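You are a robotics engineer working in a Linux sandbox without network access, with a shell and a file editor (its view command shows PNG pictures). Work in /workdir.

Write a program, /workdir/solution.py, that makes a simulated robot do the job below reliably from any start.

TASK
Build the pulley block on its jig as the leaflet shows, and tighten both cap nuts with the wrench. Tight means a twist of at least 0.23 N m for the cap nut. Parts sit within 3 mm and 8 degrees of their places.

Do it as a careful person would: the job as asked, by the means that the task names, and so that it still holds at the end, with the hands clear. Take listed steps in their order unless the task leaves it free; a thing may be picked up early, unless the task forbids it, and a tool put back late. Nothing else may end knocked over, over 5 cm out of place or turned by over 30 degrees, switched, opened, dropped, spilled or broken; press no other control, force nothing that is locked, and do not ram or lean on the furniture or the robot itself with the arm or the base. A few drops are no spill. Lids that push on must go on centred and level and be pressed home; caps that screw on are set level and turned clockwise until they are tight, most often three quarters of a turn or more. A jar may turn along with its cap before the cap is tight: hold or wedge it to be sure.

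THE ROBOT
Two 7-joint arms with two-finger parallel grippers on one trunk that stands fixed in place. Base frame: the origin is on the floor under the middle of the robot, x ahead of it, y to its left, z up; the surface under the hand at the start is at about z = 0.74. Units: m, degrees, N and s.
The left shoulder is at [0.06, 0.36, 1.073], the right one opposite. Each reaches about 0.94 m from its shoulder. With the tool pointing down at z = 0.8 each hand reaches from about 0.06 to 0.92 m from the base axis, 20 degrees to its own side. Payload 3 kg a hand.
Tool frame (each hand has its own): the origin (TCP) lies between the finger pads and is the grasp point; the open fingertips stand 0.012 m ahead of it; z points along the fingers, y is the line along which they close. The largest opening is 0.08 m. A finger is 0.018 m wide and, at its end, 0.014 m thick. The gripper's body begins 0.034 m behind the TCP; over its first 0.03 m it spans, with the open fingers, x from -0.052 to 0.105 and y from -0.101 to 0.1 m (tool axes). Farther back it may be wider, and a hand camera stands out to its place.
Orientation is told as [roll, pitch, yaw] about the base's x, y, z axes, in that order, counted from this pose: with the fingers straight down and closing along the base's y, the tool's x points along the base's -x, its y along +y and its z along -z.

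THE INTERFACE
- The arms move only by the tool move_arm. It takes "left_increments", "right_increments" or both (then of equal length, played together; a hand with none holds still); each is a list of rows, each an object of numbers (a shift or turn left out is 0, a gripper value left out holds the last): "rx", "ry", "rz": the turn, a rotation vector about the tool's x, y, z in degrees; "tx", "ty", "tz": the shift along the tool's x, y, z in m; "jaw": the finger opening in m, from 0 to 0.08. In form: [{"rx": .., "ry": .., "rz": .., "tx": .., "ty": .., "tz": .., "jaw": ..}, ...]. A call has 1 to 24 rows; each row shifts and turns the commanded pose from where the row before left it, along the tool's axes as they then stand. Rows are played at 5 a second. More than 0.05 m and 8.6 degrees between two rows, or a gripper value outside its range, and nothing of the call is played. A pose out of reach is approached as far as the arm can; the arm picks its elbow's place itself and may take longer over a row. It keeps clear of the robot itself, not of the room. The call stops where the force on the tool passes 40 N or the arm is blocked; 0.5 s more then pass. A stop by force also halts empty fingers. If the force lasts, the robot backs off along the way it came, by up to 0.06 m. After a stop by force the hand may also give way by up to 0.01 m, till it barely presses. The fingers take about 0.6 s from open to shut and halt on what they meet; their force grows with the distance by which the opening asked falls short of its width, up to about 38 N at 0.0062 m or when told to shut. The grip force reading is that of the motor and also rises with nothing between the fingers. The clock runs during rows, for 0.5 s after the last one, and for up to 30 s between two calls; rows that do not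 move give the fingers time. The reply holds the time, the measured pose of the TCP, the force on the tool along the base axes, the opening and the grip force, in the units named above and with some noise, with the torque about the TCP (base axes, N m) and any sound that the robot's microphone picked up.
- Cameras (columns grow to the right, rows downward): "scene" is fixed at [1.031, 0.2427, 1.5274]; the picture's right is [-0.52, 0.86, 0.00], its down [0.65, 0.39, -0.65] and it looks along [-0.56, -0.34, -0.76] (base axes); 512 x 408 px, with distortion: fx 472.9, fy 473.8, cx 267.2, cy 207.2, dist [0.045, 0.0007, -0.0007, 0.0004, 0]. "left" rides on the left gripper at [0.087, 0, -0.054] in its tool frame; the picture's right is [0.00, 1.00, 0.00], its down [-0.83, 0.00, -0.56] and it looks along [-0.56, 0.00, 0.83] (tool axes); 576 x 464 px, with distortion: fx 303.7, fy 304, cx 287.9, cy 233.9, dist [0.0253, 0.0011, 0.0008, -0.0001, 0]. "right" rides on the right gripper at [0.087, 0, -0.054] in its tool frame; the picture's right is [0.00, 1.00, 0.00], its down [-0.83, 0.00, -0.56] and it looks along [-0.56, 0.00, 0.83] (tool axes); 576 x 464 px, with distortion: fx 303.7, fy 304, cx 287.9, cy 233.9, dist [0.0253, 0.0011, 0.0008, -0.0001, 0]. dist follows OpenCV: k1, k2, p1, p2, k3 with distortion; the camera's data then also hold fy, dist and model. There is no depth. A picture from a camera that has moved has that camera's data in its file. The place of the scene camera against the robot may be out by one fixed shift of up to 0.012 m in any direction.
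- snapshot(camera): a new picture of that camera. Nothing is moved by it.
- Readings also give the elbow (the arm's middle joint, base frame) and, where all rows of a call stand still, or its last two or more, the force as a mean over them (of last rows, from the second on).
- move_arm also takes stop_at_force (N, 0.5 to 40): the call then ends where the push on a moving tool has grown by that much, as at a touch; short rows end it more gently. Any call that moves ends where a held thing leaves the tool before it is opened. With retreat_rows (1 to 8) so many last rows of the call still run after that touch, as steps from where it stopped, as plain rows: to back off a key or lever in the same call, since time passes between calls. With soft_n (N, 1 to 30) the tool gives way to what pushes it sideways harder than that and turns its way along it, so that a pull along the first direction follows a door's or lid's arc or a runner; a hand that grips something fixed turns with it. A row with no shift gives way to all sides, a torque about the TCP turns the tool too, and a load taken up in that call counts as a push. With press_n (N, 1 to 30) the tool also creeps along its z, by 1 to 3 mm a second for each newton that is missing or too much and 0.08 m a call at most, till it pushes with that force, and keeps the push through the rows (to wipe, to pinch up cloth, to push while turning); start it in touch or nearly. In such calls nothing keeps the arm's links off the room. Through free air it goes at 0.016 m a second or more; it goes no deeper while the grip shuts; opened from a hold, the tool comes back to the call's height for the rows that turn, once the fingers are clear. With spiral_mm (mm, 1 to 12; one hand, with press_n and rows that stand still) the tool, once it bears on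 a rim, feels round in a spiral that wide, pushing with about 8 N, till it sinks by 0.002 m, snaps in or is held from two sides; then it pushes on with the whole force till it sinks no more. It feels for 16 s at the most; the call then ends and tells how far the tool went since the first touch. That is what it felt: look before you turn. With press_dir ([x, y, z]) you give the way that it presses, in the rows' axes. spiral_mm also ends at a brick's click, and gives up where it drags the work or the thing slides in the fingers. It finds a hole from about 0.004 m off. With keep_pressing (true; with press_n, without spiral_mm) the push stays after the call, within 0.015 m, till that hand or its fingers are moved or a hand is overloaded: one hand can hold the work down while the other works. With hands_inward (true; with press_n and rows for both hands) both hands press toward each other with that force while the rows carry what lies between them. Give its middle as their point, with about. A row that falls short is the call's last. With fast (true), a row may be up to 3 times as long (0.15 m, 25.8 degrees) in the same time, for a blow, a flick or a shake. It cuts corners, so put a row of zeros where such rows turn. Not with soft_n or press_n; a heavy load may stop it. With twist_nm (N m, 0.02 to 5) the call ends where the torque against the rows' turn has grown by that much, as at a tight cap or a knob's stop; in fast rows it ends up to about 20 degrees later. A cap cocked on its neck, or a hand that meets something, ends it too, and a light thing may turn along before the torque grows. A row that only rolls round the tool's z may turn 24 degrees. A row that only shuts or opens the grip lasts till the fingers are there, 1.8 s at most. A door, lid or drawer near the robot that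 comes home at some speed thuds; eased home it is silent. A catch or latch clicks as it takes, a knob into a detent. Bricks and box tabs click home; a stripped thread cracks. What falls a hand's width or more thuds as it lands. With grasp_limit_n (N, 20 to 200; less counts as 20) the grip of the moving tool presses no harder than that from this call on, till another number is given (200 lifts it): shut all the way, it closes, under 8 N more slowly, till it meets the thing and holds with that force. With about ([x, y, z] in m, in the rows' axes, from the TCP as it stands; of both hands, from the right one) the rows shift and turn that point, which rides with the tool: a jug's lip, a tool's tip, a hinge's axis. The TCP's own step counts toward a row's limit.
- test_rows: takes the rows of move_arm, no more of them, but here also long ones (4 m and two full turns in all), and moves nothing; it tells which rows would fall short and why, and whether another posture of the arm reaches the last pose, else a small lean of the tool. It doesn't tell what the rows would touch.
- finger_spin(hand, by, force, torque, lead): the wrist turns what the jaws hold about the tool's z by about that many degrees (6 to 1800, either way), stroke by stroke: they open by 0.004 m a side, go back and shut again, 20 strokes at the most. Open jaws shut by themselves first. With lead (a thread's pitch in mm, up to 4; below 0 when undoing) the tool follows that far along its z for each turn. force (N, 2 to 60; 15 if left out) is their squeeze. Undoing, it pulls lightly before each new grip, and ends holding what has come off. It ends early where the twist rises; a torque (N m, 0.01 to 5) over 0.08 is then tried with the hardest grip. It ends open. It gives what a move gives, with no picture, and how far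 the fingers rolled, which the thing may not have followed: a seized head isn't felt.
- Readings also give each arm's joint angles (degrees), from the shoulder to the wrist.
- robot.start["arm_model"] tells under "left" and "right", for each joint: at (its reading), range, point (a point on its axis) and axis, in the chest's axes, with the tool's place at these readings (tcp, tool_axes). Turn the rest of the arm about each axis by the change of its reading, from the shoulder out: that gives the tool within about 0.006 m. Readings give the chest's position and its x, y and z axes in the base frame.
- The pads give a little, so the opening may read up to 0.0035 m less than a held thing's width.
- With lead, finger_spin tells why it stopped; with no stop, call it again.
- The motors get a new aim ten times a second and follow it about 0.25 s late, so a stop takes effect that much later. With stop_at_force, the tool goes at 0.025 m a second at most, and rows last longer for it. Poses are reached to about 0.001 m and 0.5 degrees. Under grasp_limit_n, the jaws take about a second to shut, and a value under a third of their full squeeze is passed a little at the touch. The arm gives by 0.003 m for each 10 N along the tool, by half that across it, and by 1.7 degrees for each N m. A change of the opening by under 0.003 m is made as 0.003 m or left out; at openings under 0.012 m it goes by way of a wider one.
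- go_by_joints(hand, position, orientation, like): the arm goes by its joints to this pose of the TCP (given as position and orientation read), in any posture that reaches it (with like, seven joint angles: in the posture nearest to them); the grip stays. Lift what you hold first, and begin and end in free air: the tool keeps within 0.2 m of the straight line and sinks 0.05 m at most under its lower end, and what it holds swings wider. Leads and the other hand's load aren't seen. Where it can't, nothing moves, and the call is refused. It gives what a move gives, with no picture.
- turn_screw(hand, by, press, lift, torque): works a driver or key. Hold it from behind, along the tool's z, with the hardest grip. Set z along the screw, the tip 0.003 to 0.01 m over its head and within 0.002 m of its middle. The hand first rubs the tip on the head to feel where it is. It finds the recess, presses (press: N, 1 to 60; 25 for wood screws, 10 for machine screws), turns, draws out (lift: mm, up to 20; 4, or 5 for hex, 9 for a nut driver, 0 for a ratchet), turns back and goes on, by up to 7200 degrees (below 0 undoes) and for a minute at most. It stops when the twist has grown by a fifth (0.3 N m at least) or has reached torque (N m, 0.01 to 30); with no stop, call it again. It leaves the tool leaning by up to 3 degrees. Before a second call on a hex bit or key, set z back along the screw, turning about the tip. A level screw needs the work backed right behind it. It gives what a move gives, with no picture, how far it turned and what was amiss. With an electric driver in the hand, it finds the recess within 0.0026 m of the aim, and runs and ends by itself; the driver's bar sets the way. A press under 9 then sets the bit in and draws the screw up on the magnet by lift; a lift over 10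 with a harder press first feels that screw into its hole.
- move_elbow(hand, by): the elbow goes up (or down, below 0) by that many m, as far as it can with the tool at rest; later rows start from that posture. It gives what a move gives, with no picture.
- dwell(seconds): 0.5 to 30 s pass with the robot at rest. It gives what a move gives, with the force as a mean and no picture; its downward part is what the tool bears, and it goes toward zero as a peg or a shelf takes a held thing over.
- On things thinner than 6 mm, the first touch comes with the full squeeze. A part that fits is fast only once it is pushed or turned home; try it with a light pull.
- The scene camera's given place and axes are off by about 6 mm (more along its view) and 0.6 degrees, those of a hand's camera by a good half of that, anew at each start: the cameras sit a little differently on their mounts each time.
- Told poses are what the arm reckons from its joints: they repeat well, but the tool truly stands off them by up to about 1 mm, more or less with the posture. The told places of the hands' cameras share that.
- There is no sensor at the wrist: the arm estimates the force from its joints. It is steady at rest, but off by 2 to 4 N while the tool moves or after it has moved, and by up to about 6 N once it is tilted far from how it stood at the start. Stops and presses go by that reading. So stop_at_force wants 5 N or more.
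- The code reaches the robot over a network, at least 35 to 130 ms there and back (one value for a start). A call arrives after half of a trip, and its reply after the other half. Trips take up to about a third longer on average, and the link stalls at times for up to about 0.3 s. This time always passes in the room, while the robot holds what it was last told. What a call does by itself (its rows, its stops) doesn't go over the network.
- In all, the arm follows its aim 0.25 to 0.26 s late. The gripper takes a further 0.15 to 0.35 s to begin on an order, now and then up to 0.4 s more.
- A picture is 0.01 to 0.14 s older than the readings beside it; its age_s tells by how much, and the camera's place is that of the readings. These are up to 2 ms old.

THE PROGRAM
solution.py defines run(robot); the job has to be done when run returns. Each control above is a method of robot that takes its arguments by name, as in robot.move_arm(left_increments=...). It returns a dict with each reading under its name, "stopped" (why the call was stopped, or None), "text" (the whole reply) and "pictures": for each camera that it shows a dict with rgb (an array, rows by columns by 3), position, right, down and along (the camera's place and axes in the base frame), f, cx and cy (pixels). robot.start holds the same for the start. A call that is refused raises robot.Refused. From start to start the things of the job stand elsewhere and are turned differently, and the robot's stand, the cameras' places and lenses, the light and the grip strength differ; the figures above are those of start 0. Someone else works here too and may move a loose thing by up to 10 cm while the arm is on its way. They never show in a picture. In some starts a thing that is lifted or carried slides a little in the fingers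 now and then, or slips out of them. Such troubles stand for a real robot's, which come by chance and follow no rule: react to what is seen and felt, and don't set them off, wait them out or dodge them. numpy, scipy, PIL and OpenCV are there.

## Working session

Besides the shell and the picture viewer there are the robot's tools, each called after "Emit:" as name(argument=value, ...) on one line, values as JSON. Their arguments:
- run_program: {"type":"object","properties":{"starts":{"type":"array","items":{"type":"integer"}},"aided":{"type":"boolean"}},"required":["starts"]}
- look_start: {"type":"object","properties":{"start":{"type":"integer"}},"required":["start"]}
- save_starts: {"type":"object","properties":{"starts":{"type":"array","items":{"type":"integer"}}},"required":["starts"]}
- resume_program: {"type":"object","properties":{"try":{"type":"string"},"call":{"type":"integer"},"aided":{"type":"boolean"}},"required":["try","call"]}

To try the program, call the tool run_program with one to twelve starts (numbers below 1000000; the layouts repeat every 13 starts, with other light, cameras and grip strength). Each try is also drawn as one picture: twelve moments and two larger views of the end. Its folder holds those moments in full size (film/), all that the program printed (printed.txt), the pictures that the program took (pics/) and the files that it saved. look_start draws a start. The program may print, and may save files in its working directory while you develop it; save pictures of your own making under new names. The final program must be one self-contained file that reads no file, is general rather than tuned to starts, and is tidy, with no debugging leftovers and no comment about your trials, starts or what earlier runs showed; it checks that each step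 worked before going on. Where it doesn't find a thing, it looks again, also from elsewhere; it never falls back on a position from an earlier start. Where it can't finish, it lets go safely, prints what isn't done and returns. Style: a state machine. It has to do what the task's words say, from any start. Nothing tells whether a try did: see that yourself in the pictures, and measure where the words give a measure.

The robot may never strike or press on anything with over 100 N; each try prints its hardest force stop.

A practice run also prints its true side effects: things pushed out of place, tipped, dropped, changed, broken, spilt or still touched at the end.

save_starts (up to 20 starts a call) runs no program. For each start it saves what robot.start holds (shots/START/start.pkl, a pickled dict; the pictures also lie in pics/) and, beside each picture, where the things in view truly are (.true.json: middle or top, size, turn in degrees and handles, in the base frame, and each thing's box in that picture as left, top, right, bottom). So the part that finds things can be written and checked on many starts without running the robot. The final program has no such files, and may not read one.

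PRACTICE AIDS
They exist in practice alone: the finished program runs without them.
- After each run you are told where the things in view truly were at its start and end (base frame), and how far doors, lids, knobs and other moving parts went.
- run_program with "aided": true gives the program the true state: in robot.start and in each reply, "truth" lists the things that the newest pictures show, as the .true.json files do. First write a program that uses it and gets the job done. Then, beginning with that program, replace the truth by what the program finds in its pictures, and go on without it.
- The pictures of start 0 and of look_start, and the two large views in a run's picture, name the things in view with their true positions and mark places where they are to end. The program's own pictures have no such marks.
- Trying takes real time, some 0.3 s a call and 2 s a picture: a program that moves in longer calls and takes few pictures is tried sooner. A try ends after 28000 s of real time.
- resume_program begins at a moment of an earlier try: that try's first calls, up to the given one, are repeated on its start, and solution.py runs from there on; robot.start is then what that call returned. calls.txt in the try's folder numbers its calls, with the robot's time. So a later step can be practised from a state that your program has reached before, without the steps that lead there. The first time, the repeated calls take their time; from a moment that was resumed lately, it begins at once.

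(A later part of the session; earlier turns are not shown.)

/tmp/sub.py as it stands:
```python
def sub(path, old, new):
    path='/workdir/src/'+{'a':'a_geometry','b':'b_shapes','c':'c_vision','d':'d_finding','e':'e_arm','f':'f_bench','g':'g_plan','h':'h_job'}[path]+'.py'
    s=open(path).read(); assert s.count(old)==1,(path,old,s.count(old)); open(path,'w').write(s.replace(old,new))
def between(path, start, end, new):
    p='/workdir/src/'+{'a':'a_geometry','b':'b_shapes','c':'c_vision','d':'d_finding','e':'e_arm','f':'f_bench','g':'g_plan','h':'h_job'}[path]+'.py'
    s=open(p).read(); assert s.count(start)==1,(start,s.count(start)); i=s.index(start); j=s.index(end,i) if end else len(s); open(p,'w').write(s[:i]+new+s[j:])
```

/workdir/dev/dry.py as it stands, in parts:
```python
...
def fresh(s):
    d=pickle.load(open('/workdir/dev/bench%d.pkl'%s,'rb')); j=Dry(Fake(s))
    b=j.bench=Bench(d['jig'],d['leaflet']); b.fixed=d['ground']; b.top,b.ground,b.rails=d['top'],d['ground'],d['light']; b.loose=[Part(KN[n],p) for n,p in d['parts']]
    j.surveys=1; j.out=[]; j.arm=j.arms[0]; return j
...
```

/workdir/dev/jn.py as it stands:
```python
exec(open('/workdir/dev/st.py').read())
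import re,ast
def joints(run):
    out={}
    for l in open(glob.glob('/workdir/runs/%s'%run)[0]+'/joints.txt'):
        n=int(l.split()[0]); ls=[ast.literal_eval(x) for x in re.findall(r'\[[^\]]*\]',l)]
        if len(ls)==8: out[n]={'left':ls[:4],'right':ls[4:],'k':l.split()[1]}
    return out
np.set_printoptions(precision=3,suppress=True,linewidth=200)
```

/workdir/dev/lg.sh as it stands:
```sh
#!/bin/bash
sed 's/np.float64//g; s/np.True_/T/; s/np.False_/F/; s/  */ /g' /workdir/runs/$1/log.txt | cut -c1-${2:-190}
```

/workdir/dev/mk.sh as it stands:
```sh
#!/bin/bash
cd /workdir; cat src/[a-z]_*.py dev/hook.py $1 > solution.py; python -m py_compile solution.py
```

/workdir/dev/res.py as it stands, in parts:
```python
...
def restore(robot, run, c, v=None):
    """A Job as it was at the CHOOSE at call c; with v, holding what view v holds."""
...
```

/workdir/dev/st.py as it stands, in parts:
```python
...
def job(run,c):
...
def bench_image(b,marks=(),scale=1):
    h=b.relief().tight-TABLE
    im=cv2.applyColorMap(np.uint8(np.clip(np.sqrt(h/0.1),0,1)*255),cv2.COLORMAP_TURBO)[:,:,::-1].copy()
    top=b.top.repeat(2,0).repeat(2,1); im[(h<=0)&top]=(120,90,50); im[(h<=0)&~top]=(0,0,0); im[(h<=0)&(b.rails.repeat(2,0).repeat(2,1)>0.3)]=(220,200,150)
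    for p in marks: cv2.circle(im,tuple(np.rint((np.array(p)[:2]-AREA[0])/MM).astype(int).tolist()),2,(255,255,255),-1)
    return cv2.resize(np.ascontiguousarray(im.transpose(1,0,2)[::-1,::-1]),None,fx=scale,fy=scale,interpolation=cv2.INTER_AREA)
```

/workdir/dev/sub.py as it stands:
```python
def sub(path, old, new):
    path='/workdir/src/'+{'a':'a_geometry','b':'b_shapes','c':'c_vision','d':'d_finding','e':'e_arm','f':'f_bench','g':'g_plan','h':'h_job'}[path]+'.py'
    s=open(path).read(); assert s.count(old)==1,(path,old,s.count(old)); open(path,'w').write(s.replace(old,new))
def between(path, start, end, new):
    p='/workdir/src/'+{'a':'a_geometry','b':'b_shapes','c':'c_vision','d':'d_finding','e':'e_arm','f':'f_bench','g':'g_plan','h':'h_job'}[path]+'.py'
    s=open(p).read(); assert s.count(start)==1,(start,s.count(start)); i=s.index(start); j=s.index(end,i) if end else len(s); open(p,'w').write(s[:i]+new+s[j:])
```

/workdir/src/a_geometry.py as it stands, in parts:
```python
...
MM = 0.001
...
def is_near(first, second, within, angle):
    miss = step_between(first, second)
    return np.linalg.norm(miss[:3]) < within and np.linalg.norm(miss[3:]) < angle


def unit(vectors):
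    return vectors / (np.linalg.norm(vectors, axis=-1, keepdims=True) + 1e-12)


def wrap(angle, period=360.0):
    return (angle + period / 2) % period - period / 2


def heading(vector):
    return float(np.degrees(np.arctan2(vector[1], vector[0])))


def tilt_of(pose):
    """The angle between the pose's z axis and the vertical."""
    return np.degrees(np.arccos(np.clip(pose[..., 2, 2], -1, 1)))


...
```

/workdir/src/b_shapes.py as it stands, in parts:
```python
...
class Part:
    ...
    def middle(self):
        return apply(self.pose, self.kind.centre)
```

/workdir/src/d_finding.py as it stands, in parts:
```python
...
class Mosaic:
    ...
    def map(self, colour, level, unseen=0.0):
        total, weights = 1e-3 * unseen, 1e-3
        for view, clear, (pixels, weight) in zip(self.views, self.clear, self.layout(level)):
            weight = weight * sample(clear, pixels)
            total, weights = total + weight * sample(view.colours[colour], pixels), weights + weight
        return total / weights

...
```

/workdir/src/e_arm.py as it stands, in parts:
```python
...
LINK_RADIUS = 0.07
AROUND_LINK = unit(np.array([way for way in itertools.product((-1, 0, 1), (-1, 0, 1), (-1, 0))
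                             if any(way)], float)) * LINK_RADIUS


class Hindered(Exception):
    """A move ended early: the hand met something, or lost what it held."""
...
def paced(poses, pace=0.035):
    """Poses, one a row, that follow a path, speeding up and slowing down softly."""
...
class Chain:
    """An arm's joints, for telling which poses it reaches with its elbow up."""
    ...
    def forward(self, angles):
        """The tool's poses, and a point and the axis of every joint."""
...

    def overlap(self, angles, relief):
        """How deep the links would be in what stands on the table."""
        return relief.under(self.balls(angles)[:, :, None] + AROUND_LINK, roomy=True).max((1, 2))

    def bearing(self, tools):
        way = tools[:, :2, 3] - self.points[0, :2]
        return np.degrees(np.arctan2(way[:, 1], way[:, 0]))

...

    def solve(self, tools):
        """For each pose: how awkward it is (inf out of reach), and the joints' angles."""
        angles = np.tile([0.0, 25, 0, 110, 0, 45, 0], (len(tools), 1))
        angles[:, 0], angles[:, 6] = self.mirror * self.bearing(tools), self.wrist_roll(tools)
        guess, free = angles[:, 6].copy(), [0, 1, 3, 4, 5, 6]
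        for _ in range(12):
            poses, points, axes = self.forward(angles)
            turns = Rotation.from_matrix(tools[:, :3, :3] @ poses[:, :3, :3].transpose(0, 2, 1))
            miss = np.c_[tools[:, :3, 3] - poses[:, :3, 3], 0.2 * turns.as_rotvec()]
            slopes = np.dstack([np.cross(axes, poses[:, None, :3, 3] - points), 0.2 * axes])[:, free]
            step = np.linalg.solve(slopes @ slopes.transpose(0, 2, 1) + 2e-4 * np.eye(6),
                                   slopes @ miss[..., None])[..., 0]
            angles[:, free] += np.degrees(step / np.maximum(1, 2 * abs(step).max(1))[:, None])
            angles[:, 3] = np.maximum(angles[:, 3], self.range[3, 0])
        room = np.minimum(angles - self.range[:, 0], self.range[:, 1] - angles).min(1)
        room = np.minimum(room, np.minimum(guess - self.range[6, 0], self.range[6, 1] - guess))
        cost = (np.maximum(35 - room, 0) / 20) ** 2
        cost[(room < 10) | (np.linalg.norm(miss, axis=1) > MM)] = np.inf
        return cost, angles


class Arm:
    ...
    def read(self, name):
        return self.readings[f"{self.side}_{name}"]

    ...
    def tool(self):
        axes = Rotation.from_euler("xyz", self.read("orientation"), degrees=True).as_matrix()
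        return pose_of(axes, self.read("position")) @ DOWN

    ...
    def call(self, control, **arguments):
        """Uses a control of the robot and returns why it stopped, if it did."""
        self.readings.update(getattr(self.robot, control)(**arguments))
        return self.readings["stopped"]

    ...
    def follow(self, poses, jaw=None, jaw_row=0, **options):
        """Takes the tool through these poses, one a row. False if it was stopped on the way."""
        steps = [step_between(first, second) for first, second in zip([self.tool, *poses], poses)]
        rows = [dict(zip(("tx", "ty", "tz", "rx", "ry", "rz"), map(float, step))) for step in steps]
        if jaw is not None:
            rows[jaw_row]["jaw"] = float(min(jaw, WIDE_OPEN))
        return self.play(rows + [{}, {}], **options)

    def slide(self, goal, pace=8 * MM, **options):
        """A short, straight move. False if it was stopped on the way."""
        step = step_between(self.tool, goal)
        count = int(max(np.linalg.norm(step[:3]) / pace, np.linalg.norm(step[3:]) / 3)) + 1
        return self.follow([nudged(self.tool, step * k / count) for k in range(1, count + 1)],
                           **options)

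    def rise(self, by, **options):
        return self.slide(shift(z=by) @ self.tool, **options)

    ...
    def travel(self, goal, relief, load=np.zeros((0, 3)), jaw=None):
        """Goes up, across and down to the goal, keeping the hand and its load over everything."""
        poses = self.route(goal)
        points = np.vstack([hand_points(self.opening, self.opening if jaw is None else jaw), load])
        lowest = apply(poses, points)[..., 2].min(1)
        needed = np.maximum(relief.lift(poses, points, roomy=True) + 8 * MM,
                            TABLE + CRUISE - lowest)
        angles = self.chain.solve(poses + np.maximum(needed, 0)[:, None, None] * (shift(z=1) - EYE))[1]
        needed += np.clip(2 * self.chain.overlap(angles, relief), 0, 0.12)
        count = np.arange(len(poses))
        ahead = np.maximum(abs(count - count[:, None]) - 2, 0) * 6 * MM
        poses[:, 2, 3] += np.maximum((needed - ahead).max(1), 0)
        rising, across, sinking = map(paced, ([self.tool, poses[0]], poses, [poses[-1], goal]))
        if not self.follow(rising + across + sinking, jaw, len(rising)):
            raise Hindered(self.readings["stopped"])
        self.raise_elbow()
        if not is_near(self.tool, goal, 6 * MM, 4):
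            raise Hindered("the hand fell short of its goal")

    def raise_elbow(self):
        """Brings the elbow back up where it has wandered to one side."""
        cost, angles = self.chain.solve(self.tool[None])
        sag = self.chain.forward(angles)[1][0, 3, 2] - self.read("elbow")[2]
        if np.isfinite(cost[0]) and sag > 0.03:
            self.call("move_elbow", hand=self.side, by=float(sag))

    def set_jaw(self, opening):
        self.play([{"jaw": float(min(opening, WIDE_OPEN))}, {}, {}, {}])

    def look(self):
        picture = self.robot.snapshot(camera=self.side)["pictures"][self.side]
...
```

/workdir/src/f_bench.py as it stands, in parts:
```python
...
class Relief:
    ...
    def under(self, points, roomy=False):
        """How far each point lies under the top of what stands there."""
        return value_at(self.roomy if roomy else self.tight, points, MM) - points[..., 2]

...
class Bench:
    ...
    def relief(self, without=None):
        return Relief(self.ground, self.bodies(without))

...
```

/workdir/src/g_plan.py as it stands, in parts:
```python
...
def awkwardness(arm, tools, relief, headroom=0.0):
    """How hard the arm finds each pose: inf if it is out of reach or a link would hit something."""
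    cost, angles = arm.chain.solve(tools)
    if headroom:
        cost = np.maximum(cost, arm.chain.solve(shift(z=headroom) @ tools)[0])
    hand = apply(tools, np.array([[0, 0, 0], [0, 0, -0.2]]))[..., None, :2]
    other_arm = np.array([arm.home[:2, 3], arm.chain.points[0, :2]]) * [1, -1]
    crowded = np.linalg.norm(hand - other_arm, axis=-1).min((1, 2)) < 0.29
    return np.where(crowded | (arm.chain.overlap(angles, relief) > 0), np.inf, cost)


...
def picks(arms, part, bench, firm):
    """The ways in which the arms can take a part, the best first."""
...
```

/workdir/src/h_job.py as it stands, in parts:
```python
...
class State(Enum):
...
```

```bash
cd /workdir && cat > /tmp/e1.py <<'EOF'
exec(open('/workdir/dev/sub.py').read())
between('e','''    def overlap(self, angles, relief):''','''    def bearing(''','''    def overlap(self, angles, relief, swivel):
        """How deep the links would be in what stands on the table, with the elbow swung aside."""
        balls = self.balls(angles) - self.points[0]
        axis = unit(balls[:, -1:])
        aside, angle = np.cross(axis, balls), np.radians(swivel)
        balls += self.points[0] + (1 - np.cos(angle)) * np.cross(axis, aside)
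        balls = np.hstack([balls + side * np.sin(angle) * aside for side in (-1, 0, 1)])
        return relief.under(np.float32(balls[:, :, None]) + AROUND_LINK, roomy=True).max((1, 2))

''')
sub('e','''                             if any(way)], float)) * LINK_RADIUS
''','''                             if any(way)], np.float32)) * LINK_RADIUS
ELBOW_UP, ELBOW_ASTRAY = 8, 42      # degrees: how far the elbow is aside when just raised, and at worst
''')
sub('e','''self.chain.overlap(angles, relief), 0, 0.12)
''','''self.chain.overlap(angles, relief, ELBOW_ASTRAY), 0, 0.12)
''')
between('e','''        rising, across, sinking = map(''','''    def set_jaw(''','''        rising, across, sinking = map(paced, ([self.tool, poses[0]], poses, [poses[-1], goal]))
        is_tight = self.chain.overlap(self.chain.solve(goal[None])[1], relief, ELBOW_ASTRAY)[0] > 0
        if not self.follow(rising + across + ([] if is_tight else sinking), jaw, len(rising)):
            raise Hindered(self.readings["stopped"])
        self.raise_elbow(0.025 if is_tight else 0.11)
        if is_tight and not self.follow(sinking):
            raise Hindered(self.readings["stopped"])
        if not is_near(self.tool, goal, 6 * MM, 4):
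            raise Hindered("the hand fell short of its goal")

    def raise_elbow(self, leeway):
        """Brings the elbow back up where it has wandered farther than this to one side."""
        cost, angles = self.chain.solve(self.tool[None])
        miss = self.chain.forward(angles)[1][0, 3] - self.read("elbow")
        if np.isfinite(cost[0]) and np.linalg.norm(miss) > leeway:
            self.call("move_elbow", hand=self.side, by=float(miss[2]) + 0.015)

''')
sub('g','''    return np.where(crowded | (arm.chain.overlap(angles, relief) > 0), np.inf, cost)
''','''    cost[crowded | (arm.chain.overlap(angles, relief, ELBOW_UP) > 0)] = np.inf
    return cost + np.clip(arm.chain.overlap(angles, relief, ELBOW_ASTRAY) / 0.015, 0, 5)
''')
EOF
python /tmp/e1.py && bash dev/mk.sh; (timeout 560 python dev/dry.py 3 0 1 2  4 5  > /tmp/d1.txt 2>&1 &  timeout 560 python dev/dry.py 6 7 8 9 10 11 12 > /tmp/d2.txt 2>&1; wait); cat /tmp/d1.txt /tmp/d2.txt
```

```text
3 llar l0 c1.0 LAY(540,119,y-30,t0) SURVEY! eeve l0 c0.0 | eave l0 c1.4 | disc l15 c2.3 | eave l0 c0.5 | llar l0 c1.8 | hook l0 c1.5 | llar l0 c0.7 | late r0 c4.5 |  nut l0 c2.4 LAY(500,129,y180,t90)  nut l30 c5.5 | SURVEY! SURVEY! SURVEY! SURVEY! SURVEY! SURVEY! SURVEY! SURVEY! SURVEY! SURVEY! SURVEY! SURVEY! SURVEY! SURVEY! LEFT 4 59s
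0 eeve l0 c0.4 | eave r0 c3.1 | disc r0 c0.9 | eave r0 c0.3 | llar r0 c3.1 | hook r0 c1.4 | llar r0 c0.6 | late r0 c0.5 |  nut r38 c6.6 |  nut r45 c6.0 | ench l8 c1.8x112 LAY(329,-16,y-14,t0) ench r0 c3.4x72 fit c0.0 y156 s48 fit c0.0 y26 s48 back t21 +1 OK 25s
1 eeve r38 c5.1 | eave r0 c2.4 | disc r15 c2.0 | eave r0 c0.2 | llar r22 c4.7 | hook r0 c1.6 | llar r0 c1.5 | late r0 c0.6 |  nut l30 c6.4 |  nut l45 c6.2 | ench r0 c3.5x72 fit c0.0 y-179 s48 fit c0.0 y37 s48 back t1 +0 OK 21s
2 eeve l23 c2.5 | eave l0 c1.5 | disc l0 c0.1 | eave r30 c8.1 | llar l0 c3.1 | hook r0 c2.3 | llar l0 c1.1 | late r0 c1.2 |  nut r30 c6.3 |  nut r45 c5.6 | ench r0 c1.3x72 fit c0.0 y-164 s48 fit c0.0 y12 s48 back t0 +0 OK 29s
4 eeve r0 c0.7 | eave r0 c1.9 | disc r0 c0.2 | eave r0 c0.2 | llar r0 c1.7 | hook r0 c1.4 | llar r0 c0.3 | late r0 c0.5 |  nut l22 c5.8 LAY(622,29,y-165,t90)  nut l30 c5.5 |  nut l0 c2.8 LAY(650,17,y-105,t90)  nut l38 c5.6 | ench r11 c3.0x112 LAY(750,84,y-165,t0) ench r0 c2.9x72 fit c0.9 y168 s42 fit c0.0 y-173 s48 back t14 +0 OK 39s
5 llar l0 c1.5 LAY(460,-20,y-59,t0) eeve l0 c0.0 | eave r0 c2.1 | disc r0 c0.6 | eave l0 c0.7 | llar r8 c4.0 | hook r0 c2.2 | llar r0 c0.2 | late r0 c3.4 |  nut r45 c6.0 |  nut r30 c5.8 | ench r0 c2.9x72 fit c0.0 y145 s48 fit c0.0 y29 s48 back t0 +0 OK 36s
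6 eeve l0 c0.0 | eave l0 c1.5 | disc l15 c3.0 | eave l0 c0.3 | llar l0 c3.1 | hook r0 c1.9 | llar l0 c1.3 | late r0 c1.1 |  nut l10 c4.6 LAY(562,210,y-14,t90)  nut l45 c5.5 |  nut l0 c2.6 LAY(569,177,y105,t90)  nut l45 c5.6 | ench l15 c2.7x92 LAY(773,180,y180,t0) ench l0 c1.6x72 fit c0.0 y-154 s48 fit c0.0 y15 s48 back t14 +0 OK 53s
7 SURVEY! SURVEY! SURVEY! SURVEY! SURVEY! SURVEY! SURVEY! SURVEY! SURVEY! SURVEY! SURVEY! SURVEY! SURVEY! SURVEY! LEFT 13 15s
8  nut l16 c4.3 LAY(572,-7,y135,t90) eeve r0 c0.7 | eave r0 c1.5 | disc r0 c0.6 | eave r22 c5.4 | llar r0 c2.4 | hook r0 c1.4 | llar r8 c1.8 | late r0 c0.5 |  nut r38 c5.6 |  nut l0 c2.8 LAY(574,69,y30,t90)  nut l45 c5.5 | ench l15 c3.5x72 LAY(666,59,y0,t0) ench r0 c3.6x72 fit c0.0 y138 s48 fit c0.0 y1 s48 back t22 +1 OK 59s
9 eeve r0 c0.7 | eave r0 c1.7 | disc r8 c1.8 | eave r8 c1.1 | llar r8 c3.0 | hook r0 c1.3 | llar l8 c2.9 | late l0 c0.6 |  nut l45 c5.7 |  nut l30 c5.8 | ench r0 c3.5x72 fit c0.0 y169 s48 fit c0.0 y26 s48 back t1 +0 OK 36s
10 eeve l0 c0.1 | eave l0 c1.5 | disc l15 c2.2 | eave l0 c0.1 | llar l0 c3.1 | hook l0 c1.1 | llar l8 c2.5 | late l0 c1.3 |  nut l38 c5.3 LAY(477,29,y165,t90)  nut l30 c6.2 |  nut l8 c1.8 LAY(482,50,y-14,t90)  nut l30 c5.5 | ench l15 c6.2x60 fit c0.7 y-135 s48 fit c0.9 y61 s48 back t6 +0 OK 47s
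11 eeve r0 c0.7 | eave r0 c1.6 | disc r0 c0.6 | eave r0 c0.0 | llar r0 c2.3 | hook r0 c1.6 | llar r8 c2.0 | late r0 c0.4 |  nut r45 c5.7 |  nut r45 c5.8 | ench r8 c4.1x72 fit c0.5 y-154 s48 fit c0.4 y-163 s48 back t5 +0 OK 27s
12 eeve l0 c0.0 | eave l0 c1.6 | disc r0 c1.8 | eave l0 c0.8 | llar l0 c2.1 | hook l0 c1.8 | llar l22 c6.2 | late l30 c6.4 |  nut l0 c0.6 |  nut l45 c5.8 | ench l6 c2.4x92 LAY(558,226,y-30,t0) ench l0 c1.6x72 fit c0.1 y-169 s48 fit c0.0 y2 s48 back t11 +1 OK 22s
```

```bash
cd /workdir && cat > /tmp/t1.py <<'EOF'
exec(open('/workdir/dev/dry.py').read())
np.set_printoptions(precision=3,suppress=True,linewidth=200)
ims=[]
for n,kind in ((7,sleeve),(2,sheave),(8,sheave),(1,sleeve)):
    j=fresh(n); b=j.bench; p=max((p for p in b.loose if p.kind is kind),key=lambda p:p.middle[0]); Rf=b.relief()
    print(n,p.middle,'jig',b.jig[:2,3],'leaflet',b.leaflet[:2,3],heading(b.leaflet[:,0]))
    ims.append(bench_image(b,[p.middle],0.4))
    ov=Chain.overlap; Chain.overlap=lambda s,a,r,w:-np.ones(len(a))
    ws=picks(j.arms,p,b,False); Chain.overlap=ov
    for side in ('left','right'):
      for w in [w for w in ws if w.arm.side==side][:7]:
        an=w.arm.chain.solve(w.tool[None])[1]
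        o=Rf.under(w.arm.chain.balls(an)[:,:,None]+AROUND_LINK,roomy=True).max(2)[0]
        print('  ',w.arm.side,round(heading(w.tool[:,0])),round(180-tilt_of(w.tool)),round(w.cost,1),[round(float(w.arm.chain.overlap(an,Rf,s)[0]),3) for s in (0,8,20,42)],o.argmax(),w.arm.chain.balls(an)[0,o.argmax()])
cv2.imwrite('/tmp/b.png',np.vstack([np.hstack(ims[:2]),np.hstack(ims[2:])])[:,:,::-1])
EOF
python /tmp/t1.py
```

```text
7 [ 0.865 -0.034  0.758] jig [ 0.64 -0.08] leaflet [ 0.507 -0.19 ] -175.12785943859808
   right -165 30 2.0 [-0.008, 0.012, 0.026, 0.056] 2 [ 0.383 -0.288  1.061]
   right 15 30 2.0 [-0.008, 0.012, 0.026, 0.056] 2 [ 0.383 -0.288  1.061]
   right -150 30 2.0 [-0.007, 0.013, 0.027, 0.057] 2 [ 0.383 -0.289  1.061]
   right 0 30 2.1 [-0.007, 0.015, 0.037, 0.064] 2 [ 0.381 -0.284  1.05 ]
   right 180 30 2.1 [-0.007, 0.015, 0.037, 0.064] 2 [ 0.381 -0.284  1.05 ]
   right 15 38 2.2 [-0.01, 0.003, 0.028, 0.061] 2 [ 0.384 -0.293  1.07 ]
   right -165 38 2.2 [-0.01, 0.003, 0.028, 0.061] 2 [ 0.384 -0.293  1.07 ]
2 [ 0.854 -0.052  0.748] jig [ 0.64 -0.03] leaflet [ 0.564 -0.168] -173.8401467411493
   right -165 22 1.6 [0.001, 0.01, 0.024, 0.061] 2 [ 0.384 -0.292  1.064]
   right 15 22 1.6 [0.002, 0.01, 0.024, 0.058] 2 [ 0.384 -0.292  1.064]
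   right -180 22 1.7 [0.011, 0.019, 0.033, 0.06] 2 [ 0.383 -0.288  1.054]
   right 0 22 1.7 [0.011, 0.019, 0.033, 0.06] 2 [ 0.383 -0.288  1.054]
   right -165 30 1.8 [-0.017, -0.009, 0.012, 0.062] 2 [ 0.384 -0.294  1.083]
   right 15 30 1.8 [-0.017, -0.009, 0.012, 0.062] 2 [ 0.384 -0.294  1.083]
   right -180 30 1.8 [-0.012, -0.004, 0.011, 0.065] 2 [ 0.384 -0.291  1.077]
8 [ 0.87  -0.129  0.748] jig [ 0.639 -0.129] leaflet [ 0.515 -0.236] 178.07778747101509
   right 0 22 1.5 [-0.022, -0.006, 0.009, 0.042] 2 [ 0.388 -0.32   1.079]
   right -180 22 1.5 [-0.022, -0.006, 0.009, 0.042] 2 [ 0.388 -0.32   1.079]
   right -15 22 1.7 [-0.019, 0.003, 0.021, 0.051] 2 [ 0.388 -0.315  1.066]
   right 165 22 1.7 [-0.019, 0.003, 0.021, 0.051] 2 [ 0.388 -0.315  1.066]
   right 15 22 1.7 [-0.023, -0.01, 0.005, 0.048] 2 [ 0.389 -0.323  1.083]
   right -165 22 1.7 [-0.023, -0.01, 0.005, 0.048] 2 [ 0.389 -0.323  1.083]
   right 0 30 1.8 [0.016, 0.024, 0.036, 0.053] 9 [ 0.667 -0.122  0.879]
1 [ 0.876 -0.052  0.758] jig [ 0.64 -0.13] leaflet [ 0.533 -0.271] -177.4000781697316
   right 15 30 2.1 [-0.066, -0.059, -0.045, 0.019] 10 [ 0.705 -0.115  0.905]
   right -165 30 2.1 [-0.066, -0.059, -0.045, 0.019] 10 [ 0.706 -0.115  0.905]
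   right 0 30 2.3 [-0.059, -0.05, -0.037, 0.019] 8 [ 0.609 -0.073  0.933]
   right 180 30 2.3 [-0.059, -0.05, -0.037, 0.019] 8 [ 0.609 -0.073  0.933]
   right 15 38 2.3 [-0.037, -0.028, -0.023, 0.01] 9 [ 0.66  -0.068  0.869]
   right -165 38 2.3 [-0.037, -0.028, -0.023, 0.01] 9 [ 0.66  -0.068  0.869]
   right 0 38 2.4 [-0.041, -0.034, -0.025, 0.001] 9 [ 0.659 -0.074  0.866]
```

View /tmp/b.png

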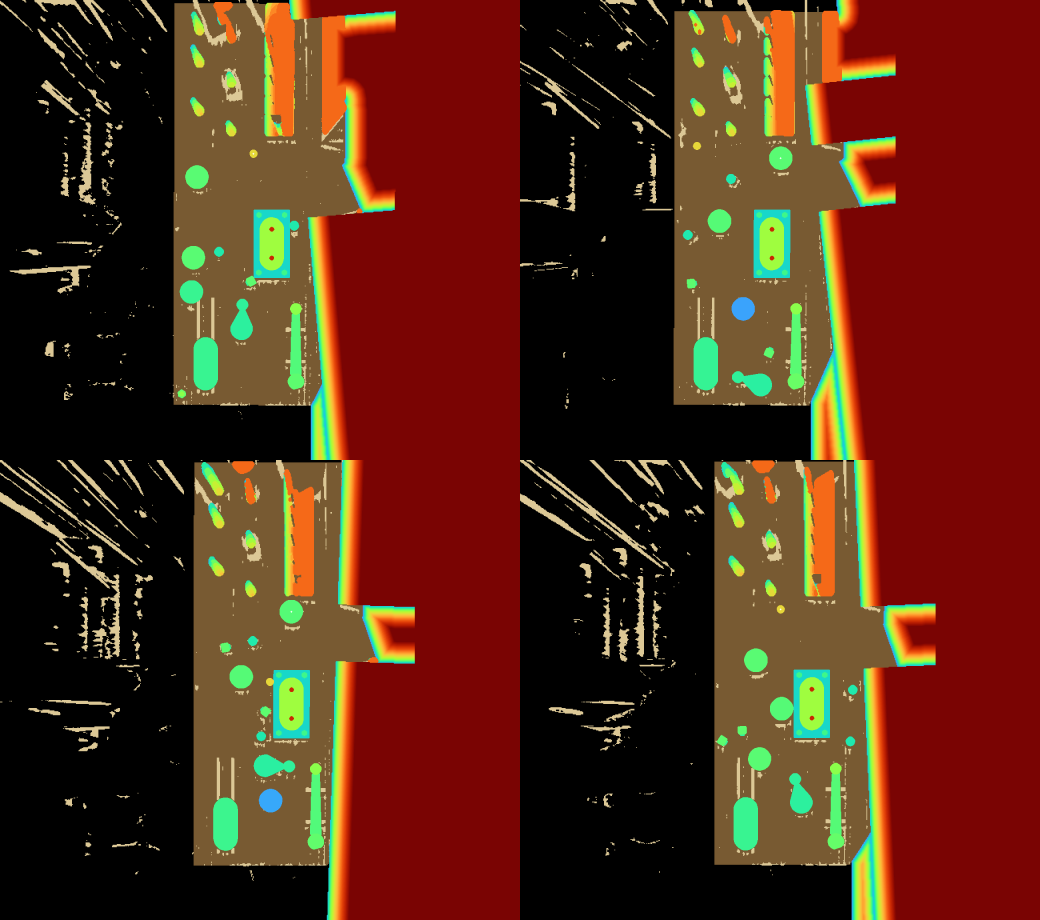

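View /workdir/shots/7/pics/000_scene.png

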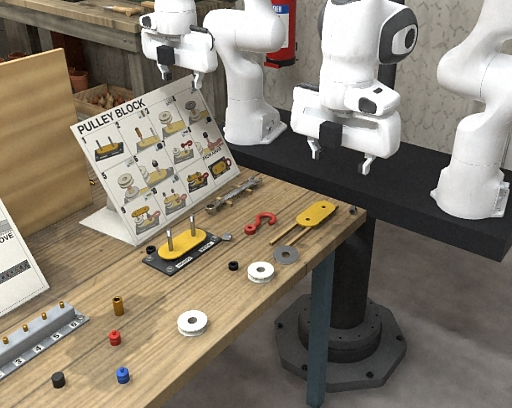

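```bash
cd /workdir && cat > /tmp/e1.py <<'EOF'
exec(open('/workdir/dev/sub.py').read())
between('e','''    def overlap(self, angles, relief, swivel):''','''    def bearing(''','''    def overlaps(self, angles, relief):
        """How deep the links would be in what stands on the table, for each of the SWIVELS."""
        balls = self.balls(angles)
        axis = unit(balls[:, -1:] - self.points[0])
        aside = np.cross(axis, balls - self.points[0])
        aside[:, -3:] = 0
        swung = np.float32([balls + np.sin(swivel) * aside + (1 - np.cos(swivel)) * np.cross(axis, aside)
                            for swivel in np.radians(SWIVELS)])
        return relief.under(swung[..., None, :] + AROUND_LINK, roomy=True).max((2, 3))

''')
sub('e','''ELBOW_UP, ELBOW_ASTRAY = 8, 42      # degrees: how far the elbow is aside when just raised, and at worst
''','''SWIVELS = -10, 10, -42, 42      # degrees off its top: where the elbow can be kept, and where it may stray
''')
sub('e','''    def solve(self, tools):
        """For each pose: how awkward it is (inf out of reach), and the joints' angles."""
        angles = np.tile([0.0, 25, 0, 110, 0, 45, 0], (len(tools), 1))
''','''    def solve(self, tools, third=0.0):
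        """For each pose: how awkward it is (inf out of reach), and the joints' angles.

        The third joint's angle is given: with 0 the elbow is at its top.
        """
        angles = np.tile([0.0, 25, third, 110, 0, 45, 0], (len(tools), 1))
''')
between('e','''        needed += np.clip(2 * self.chain''','''    def set_jaw(''','''        needed += np.clip(2.5 * self.chain.overlaps(angles, relief).max(0), 0, 0.15)
        count = np.arange(len(poses))
        ahead = np.maximum(abs(count - count[:, None]) - 2, 0) * 6 * MM
        poses[:, 2, 3] += np.maximum((needed - ahead).max(1), 0)
        rising, across, sinking = map(paced, ([self.tool, poses[0]], poses, [poses[-1], goal]))
        if self.overlaps_at(goal, relief).max() < 0:
            self.sweep(rising + across + sinking, jaw, len(rising))
            self.raise_elbow()
        else:
            self.sweep(rising + across, jaw, len(rising))
            self.swing_elbow_clear(goal, relief)
            self.sweep(paced([self.tool, goal]))
        if not is_near(self.tool, goal, 6 * MM, 4):
            raise Hindered("the hand fell short of its goal")

    def overlaps_at(self, goal, relief, third=0.0):
        return self.chain.overlaps(self.chain.solve(goal[None], third)[1], relief)

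    def raise_elbow(self):
        """Brings the elbow back up where it has strayed to one side."""
        cost, angles = self.chain.solve(self.tool[None])
        sag = self.chain.forward(angles)[1][0, 3, 2] - self.read("elbow")[2]
        if np.isfinite(cost[0]) and sag > 0.03:
            self.call("move_elbow", hand=self.side, by=float(sag))

    def swing_elbow_clear(self, goal, relief):
        """Takes a posture in which the elbow stays clear as the hand sinks to its goal."""
        def overlap(third):
            return self.overlaps_at(goal, relief, third)[:2].max()

        now, best = wrap(self.read("joint angles")[2], 180), min((0, -22, 22), key=overlap)
        if overlap(now) > max(-0.025, overlap(best) + 5 * MM):
            self.rise(max(goal[2, 3] + 0.08 - self.tool[2, 3], 0))
            self.call("go_by_joints", hand=self.side, position=self.read("position"),
                      orientation=self.read("orientation"),
                      like=self.chain.solve(self.tool[None], best)[1][0].tolist())

''')
sub('e','''    def slide(self, goal, pace=8 * MM, **options):''','''    def sweep(self, poses, jaw=None, jaw_row=0):
        """Like follow(), for a move through free air."""
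        if not self.follow(poses, jaw, jaw_row):
            raise Hindered(self.readings["stopped"])

    def slide(self, goal, pace=8 * MM, **options):''')
sub('g','''    cost[crowded | (arm.chain.overlap(angles, relief, ELBOW_UP) > 0)] = np.inf
    return cost + np.clip(arm.chain.overlap(angles, relief, ELBOW_ASTRAY) / 0.015, 0, 5)
''','''    overlaps = arm.chain.overlaps(angles, relief)
    cost[crowded | (overlaps[:2].min(0) > 0)] = np.inf
    return cost + np.clip(overlaps.max(0) / 0.015, 0, 5)
''')
EOF
python /tmp/e1.py; cat > dev/x1.py <<'EOF'
def run(robot):
    j = restore(robot, '031_start28', 140)
    j.steps = j.steps[:1]; j.missing = lambda: []
    j.run(State.CHOOSE)
EOF
bash dev/mk.sh "dev/res.py dev/x1.py"; grep -n "def wrap" -A4 src/a_geometry.py; (timeout 560 python dev/dry.py 7 2  > /tmp/d1.txt 2>&1 &  timeout 560 python dev/dry.py 8 1 > /tmp/d2.txt 2>&1; wait); cat /tmp/d1.txt /tmp/d2.txt
```

```text
85:def wrap(angle, period=360.0):
86-    return (angle + period / 2) % period - period / 2
87-
88-
89-def heading(vector):
7 llar l15 c4.4 LAY(319,-40,y-135,t0) eeve r30 c7.9 | eave r0 c1.5 | disc r8 c1.4 | eave l0 c1.0 | llar l0 c1.8 | hook l0 c1.1 | llar l0 c0.1 | late r0 c1.1 |  nut r45 c7.1 |  nut r0 c0.3 | ench r15 c2.7x72 LAY(673,125,y-45,t0) ench r0 c2.2x72 fit c0.0 y140 s48 fit c0.0 y15 s48 back t15 +0 OK 47s
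2 eeve l23 c2.5 | eave l0 c1.5 | disc l0 c0.1 | eave r22 c7.3 | llar l0 c3.1 | hook r0 c2.2 | llar l0 c1.1 | late r0 c1.2 |  nut r30 c6.2 |  nut r45 c5.6 | ench r0 c1.2x72 fit c0.0 y150 s48 fit c0.0 y32 s48 back t0 +0 OK 30s
8  nut l16 c4.4 LAY(605,50,y-150,t90) eeve l0 c1.1 | eave l0 c1.5 | disc l0 c0.4 | eave r22 c6.1 | llar r0 c2.4 | hook r0 c1.5 | llar r8 c1.8 | late r0 c0.5 |  nut r45 c5.5 |  nut r38 c9.3 | ench r18 c4.3x72 LAY(720,87,y-149,t0) ench r0 c2.3x72 fit c0.0 y140 s48 fit c0.0 y15 s48 back t22 +1 OK 47s
1 eeve r30 c4.3 | eave r0 c2.4 | disc r15 c2.0 | eave r0 c0.2 | llar r22 c4.8 | hook r0 c1.6 | llar r0 c1.9 | late r0 c0.6 |  nut l30 c6.4 |  nut l45 c6.1 | ench r0 c3.6x72 fit c0.0 y150 s48 fit c0.0 y32 s48 back t1 +0 OK 17s
```

Emit:
resume_program(try="031_start28", call=140, aided=true)

```text
start 28: the program ran to its end; ended at 443 s after 45 calls; force stops 0; side effects: none; picture: runs/032_start28/film.png
truly, at the start (base frame, m): long axle sleeve middle [0.884, 0.157, 0.758], turned -106.0 degrees; nylon sheave middle [0.854, -0.052, 0.748], turned 88.0 degrees; short collar middle [0.802, 0.072, 0.746], turned 101.0 degrees; nylon sheave middle [0.697, 0.101, 0.748], turned -105.0 degrees; short collar middle [0.662, 0.18, 0.746], turned -130.0 degrees; divider disc middle [0.477, 0.042, 0.741], turned -172.0 degrees; cheek plate middle [0.34, 0.135, 0.752], turned 180.0 degrees; lifting hook middle [0.293, 0.019, 0.747], turned -105.0 degrees; cap nut middle [0.369, -0.024, 0.748], turned -24.0 degrees; cap nut middle [0.541, 0.17, 0.748], turned -88.0 degrees; leaflet middle [0.507, -0.271, 0.873], turned -174.0 degrees; wrench middle [0.385, -0.09, 0.755], turned -180.0 degrees
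truly, at the end (base frame, m): long axle sleeve middle [0.676, -0.03, 0.782], turned 119.0 degrees; nylon sheave middle [0.676, -0.031, 0.792], turned -92.0 degrees; short collar middle [0.802, 0.072, 0.746], turned 101.0 degrees; nylon sheave middle [0.676, -0.03, 0.772], turned 75.0 degrees; short collar middle [0.662, 0.18, 0.746], turned -130.0 degrees; divider disc middle [0.676, -0.03, 0.782], turned 144.0 degrees; cheek plate middle [0.34, 0.135, 0.752], turned 180.0 degrees; lifting hook middle [0.293, 0.019, 0.747], turned -105.0 degrees; cap nut middle [0.369, -0.024, 0.748], turned -24.0 degrees; cap nut middle [0.541, 0.17, 0.748], turned -88.0 degrees
The pulley block is built and both nuts are tight.
```

```bash
cd /workdir && bash dev/lg.sh 032_start28; cat > /tmp/t1.py <<'EOF'
exec(open('/workdir/dev/jn.py').read())
J=joints('032_start28'); j=job('031_start28',140); R=j.bench.relief(); arm=j.arms[1]
for n in J:
    a=np.array([J[n]['right'][2]],float)
    print(n,J[n]['k'],J[n]['right'][0],J[n]['right'][1],J[n]['right'][2], '%.3f'%R.under(arm.chain.balls(a)[:,:,None]+AROUND_LINK,roomy=True).max())
EOF
python /tmp/t1.py
```

```text
INSPECT sheave call 0 t0 v0
 seen v2 [('(854.4 -52.3 0.3 y-0.0 t0.1)', 'true[0, 0, -1] y88.0 t0')]
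 plan ('right', '(852.5 -52.8 16.0 y15.0 t157.5)', (6.8), T) 
PICK sheave call 14 t381 v3
 refine v3 [-0.21 0.1 -0.26] [-0.01 -0.09 0. ] sh 0.91 true[0, 0, 0] y88.0 t0
 feel short 0.07 (852.2 -53.2 15.6 y14.8 t157.5) [-0.7 1.1 2.1]
 hand v4 [-0.07 0.22 -0.11] mid [-0.03 -0.08 -0.05] sh 0.89 w 53.6 true[0, 0, 0] y88.0 t0
MOUNT sheave call 27 t402 v5
 hand v5 [-0.05 -0.11 -0.09] mid [-0.14 0.02 0.15] sh 0.63 w 53.6 true[0, 0, 0] y-92.0 t0
 feel short 0.57 (678.8 -30.3 61.6 y-165.6 t157.3) [-1.3 0.9 0.5]
 hand v6 [ 0.01 0.15 -0.08] mid [ 0.13 -0.02 -0.08] sh 0.7 w 53.6 true[-1, 0, -1] y-92.0 t0
CHECK sheave call 38 t426 v7
 stud v8 [-0.12 0.36 0.36 -0.09 0.44 -0. ] sh 0.75 true[0, 0, 0] y-92.0 t0
FINISH sheave call 43 t436 v9
1 move_arm [0.274, -0.5002, 1.1493] [-0.1, 0.1, 0.6] [-7.6, -60.7, -17.3, 152.6, -15.1, 87.2, -16.0] -0.108
2 move_arm [0.2737, -0.5004, 1.1494] [-0.1, 0.1, 0.6] [-7.6, -60.7, -17.3, 152.6, -15.1, 87.2, -16.0] -0.108
3 move_arm [0.7438, -0.1091, 0.8824] [-1.4, -25.5, -20.2] [15.4, 38.4, 7.4, 96.2, -42.3, 33.8, 74.3] -0.168
4 move_arm [0.8265, -0.0402, 0.8278] [0.1, -30.0, -24.1] [22.7, 63.5, 4.6, 60.3, -40.4, 42.3, 75.3] -0.074
5 move_arm [0.8257, -0.0394, 0.8259] [0.1, -30.0, -24.1] [22.8, 63.7, 4.5, 60.2, -40.5, 42.2, 75.4] -0.075
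7 move_arm [0.8343, -0.0775, 0.8261] [-0.2, -29.8, 51.2] [-10.7, 70.5, 43.3, 69.7, -37.0, 29.5, -22.0] 0.110
8 move_elbow [0.8338, -0.078, 0.8266] [-0.1, -30.0, 51.5] [4.8, 61.0, 19.7, 72.0, 4.1, 24.9, -43.8] -0.053
10 move_arm [0.8226, -0.0466, 0.8358] [0.2, 14.9, 171.1] [12.6, 66.1, 20.4, 54.6, -33.5, 51.7, -133.0] -0.047
11 move_arm [0.8228, -0.0469, 0.9073] [0.2, 14.9, 171.1] [11.8, 59.6, 21.8, 56.0, -31.9, 56.7, -134.3] -0.084
12 go_by_joints [0.8226, -0.0466, 0.907] [0.2, 14.6, 170.9] [34.4, 59.1, -19.1, 56.8, 9.6, 53.8, -149.7] -0.169
13 move_arm [0.8235, -0.0476, 0.8267] [-0.2, 15.0, 171.3] [32.9, 66.1, -16.8, 55.8, 9.1, 47.0, -149.2] -0.129
15 move_arm [0.8525, -0.0532, 0.8918] [0.3, 22.5, -164.7] [27.9, 59.9, -10.7, 59.5, 8.7, 39.1, -176.6] -0.116
16 move_arm [0.8524, -0.0531, 0.8919] [0.3, 22.5, -164.7] [27.9, 59.9, -10.7, 59.5, 8.7, 39.1, -176.6] -0.116
17 go_by_joints [0.8521, -0.0528, 0.8916] [0.2, 22.5, -164.7] [34.3, 61.6, -21.6, 59.0, 22.0, 40.4, -182.2] -0.155
18 move_arm [0.8528, -0.0533, 0.7831] [0.3, 22.5, -164.7] [31.1, 74.2, -18.0, 51.0, 20.6, 34.8, -180.6] -0.046
20 move_arm [0.8529, -0.053, 0.7835] [-0.2, 22.3, -165.4] [31.0, 74.3, -17.9, 50.7, 20.8, 35.2, -180.2] -0.047
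21 move_arm [0.8522, -0.0522, 0.7834] [-0.4, 22.8, -165.0] [31.0, 73.8, -17.4, 51.8, 21.0, 34.1, -181.1] -0.046
22 move_arm [0.8526, -0.0528, 0.7836] [0.3, 22.5, -164.7] [31.1, 74.2, -17.9, 51.0, 20.5, 34.8, -180.6] -0.046
23 move_arm [0.8525, -0.0527, 0.7836] [0.3, 22.5, -165.2] [31.3, 74.3, -18.2, 50.9, 20.5, 34.9, -179.9] -0.046
24 move_arm [0.8522, -0.0532, 0.7556] [0.3, 22.5, -165.2] [30.3, 78.6, -17.5, 46.7, 19.8, 34.4, -179.1] -0.018
25 move_arm [0.8522, -0.0532, 0.7556] [0.3, 22.5, -165.2] [30.3, 78.6, -17.5, 46.8, 19.8, 34.4, -179.1] -0.017
26 move_arm [0.8527, -0.0533, 0.7678] [0.3, 22.5, -165.2] [30.6, 76.5, -17.4, 48.9, 19.7, 34.5, -179.3] -0.030
28 move_arm [0.7394, -0.0391, 0.8249] [6.0, 2.8, 78.7] [44.3, 65.1, -34.4, 59.3, 34.3, 71.2, -66.8] -0.181
29 move_arm [0.6783, -0.0303, 0.84] [0.6, 22.4, 15.1] [46.8, 67.0, -39.9, 54.4, 38.9, 92.1, -2.1] -0.170
31 move_arm [0.6782, -0.0302, 0.84] [0.1, 22.2, 14.4] [47.1, 66.9, -40.1, 54.8, 38.8, 91.8, -1.5] -0.170
32 move_arm [0.6784, -0.0288, 0.8399] [0.2, 22.2, 14.5] [46.9, 67.2, -40.0, 54.2, 38.8, 92.0, -1.3] -0.169
33 move_arm [0.6781, -0.03, 0.8396] [0.1, 22.2, 14.5] [47.0, 66.9, -40.1, 54.8, 38.8, 91.8, -1.5] -0.170
34 move_arm [0.6789, -0.0296, 0.8397] [0.0, 22.7, 14.4] [46.3, 67.8, -39.8, 52.9, 38.6, 92.9, -0.9] -0.169
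35 move_arm [0.6788, -0.0303, 0.8016] [-0.1, 22.7, 14.4] [46.5, 71.8, -41.0, 52.0, 41.5, 90.8, -1.6] -0.131
37 move_arm [0.6788, -0.0303, 0.8016] [-0.1, 22.7, 14.4] [46.5, 71.8, -41.0, 52.0, 41.5, 90.9, -1.6] -0.131
38 move_arm [0.6787, -0.0297, 0.8262] [-0.1, 22.7, 14.4] [46.9, 69.4, -41.3, 52.7, 40.6, 92.4, -1.4] -0.156
39 move_arm [0.6865, -0.0245, 0.8733] [0.0, -0.3, 28.4] [63.5, 53.5, -47.2, 85.0, 42.7, 60.2, -22.1] -0.185
40 move_elbow [0.6867, -0.0242, 0.8728] [-0.1, -0.3, 28.4] [41.7, 42.8, -16.8, 87.0, 14.2, 52.0, -8.1] -0.222
42 move_arm [0.6679, -0.022, 0.873] [0.0, -0.1, 132.9] [26.9, 38.9, 2.6, 91.7, -2.0, 49.5, -102.8] -0.172
44 move_arm [0.272, -0.501, 1.1517] [-0.1, 0.2, 0.3] [-12.7, -59.8, -14.0, 152.5, -12.3, 86.7, -19.4] -0.111
45 move_arm [0.2722, -0.5009, 1.1518] [-0.2, 0.3, 0.3] [-12.7, -59.7, -14.0, 152.5, -12.3, 86.7, -19.4] -0.111
```

```bash
cd /workdir && cat > /tmp/t1.py <<'EOF'
exec(open('/workdir/dev/jn.py').read())
# home posture at departure vs. posture on arrival
for d in sorted(glob.glob('/workdir/runs/029*')+glob.glob('/workdir/runs/031*')):
    run=d.split('/')[-1]; J=joints(run); ns=sorted(J)
    for side,s in (('left',1),('right',-1)):
        home=np.array([0.27,0.5*s,1.15])
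        for a,b in zip(ns,ns[1:]):
            if np.linalg.norm(J[a][side][0]-home)<0.02 and np.linalg.norm(J[b][side][0]-home)>0.05:
                p=J[b][side][0]; print('%s %s home j3 %4.0f -> bearing %3.0f r %.2f yaw %4.0f j3 %4.0f'%(run,side,J[a][side][2][2],-s*np.degrees(np.arctan2(p[1]-0.36*s,p[0]-0.06)),np.hypot(p[1]-0.36*s,p[0]-0.06),-s*J[b][side][1][2],J[b][side][2][2]))
EOF
python /tmp/t1.py | sort -k5,5n | awk '{print $5,$8,$10,$12,$14}' | paste - - - -
```

```text
-31 28 0.73 -14 -21	-24 40 0.71 -4 3	-22 30 0.66 -15 4	-22 31 0.75 -12 5
-21 40 0.71 -4 11	-21 40 0.71 -4 11	-18 22 0.62 -23 8	-18 36 0.65 -10 15
-17 19 0.73 -8 5	-16 35 0.62 -10 19	-15 40 0.72 -4 20	-15 22 0.62 -24 13
-15 20 0.78 -37 6	-15 19 0.76 -26 7	-15 22 0.62 -23 12	-14 26 0.74 -19 13
-14 15 0.79 105 2	-14 36 0.69 -9 20	-13 22 0.62 -23 15	-10 66 0.55 8 46
-9 15 0.79 105 8	-6 33 0.71 -25 28	-6 15 0.81 -45 20	-5 14 0.65 -43 19
-5 55 0.46 -2 51	-4 12 0.73 87 16	-4 32 0.71 -26 31	-3 18 0.79 -40 24
-2 26 0.57 -31 30	-2 16 0.75 60 20	0 25 0.38 -32 53	1 19 0.73 -8 34
3 22 0.75 -35 30	3 57 0.63 -1 123	4 15 0.72 -44 31	8 23 0.75 75 34
8 58 0.58 1 115	11 8 0.84 24 31	13 35 0.67 -36 125	
```

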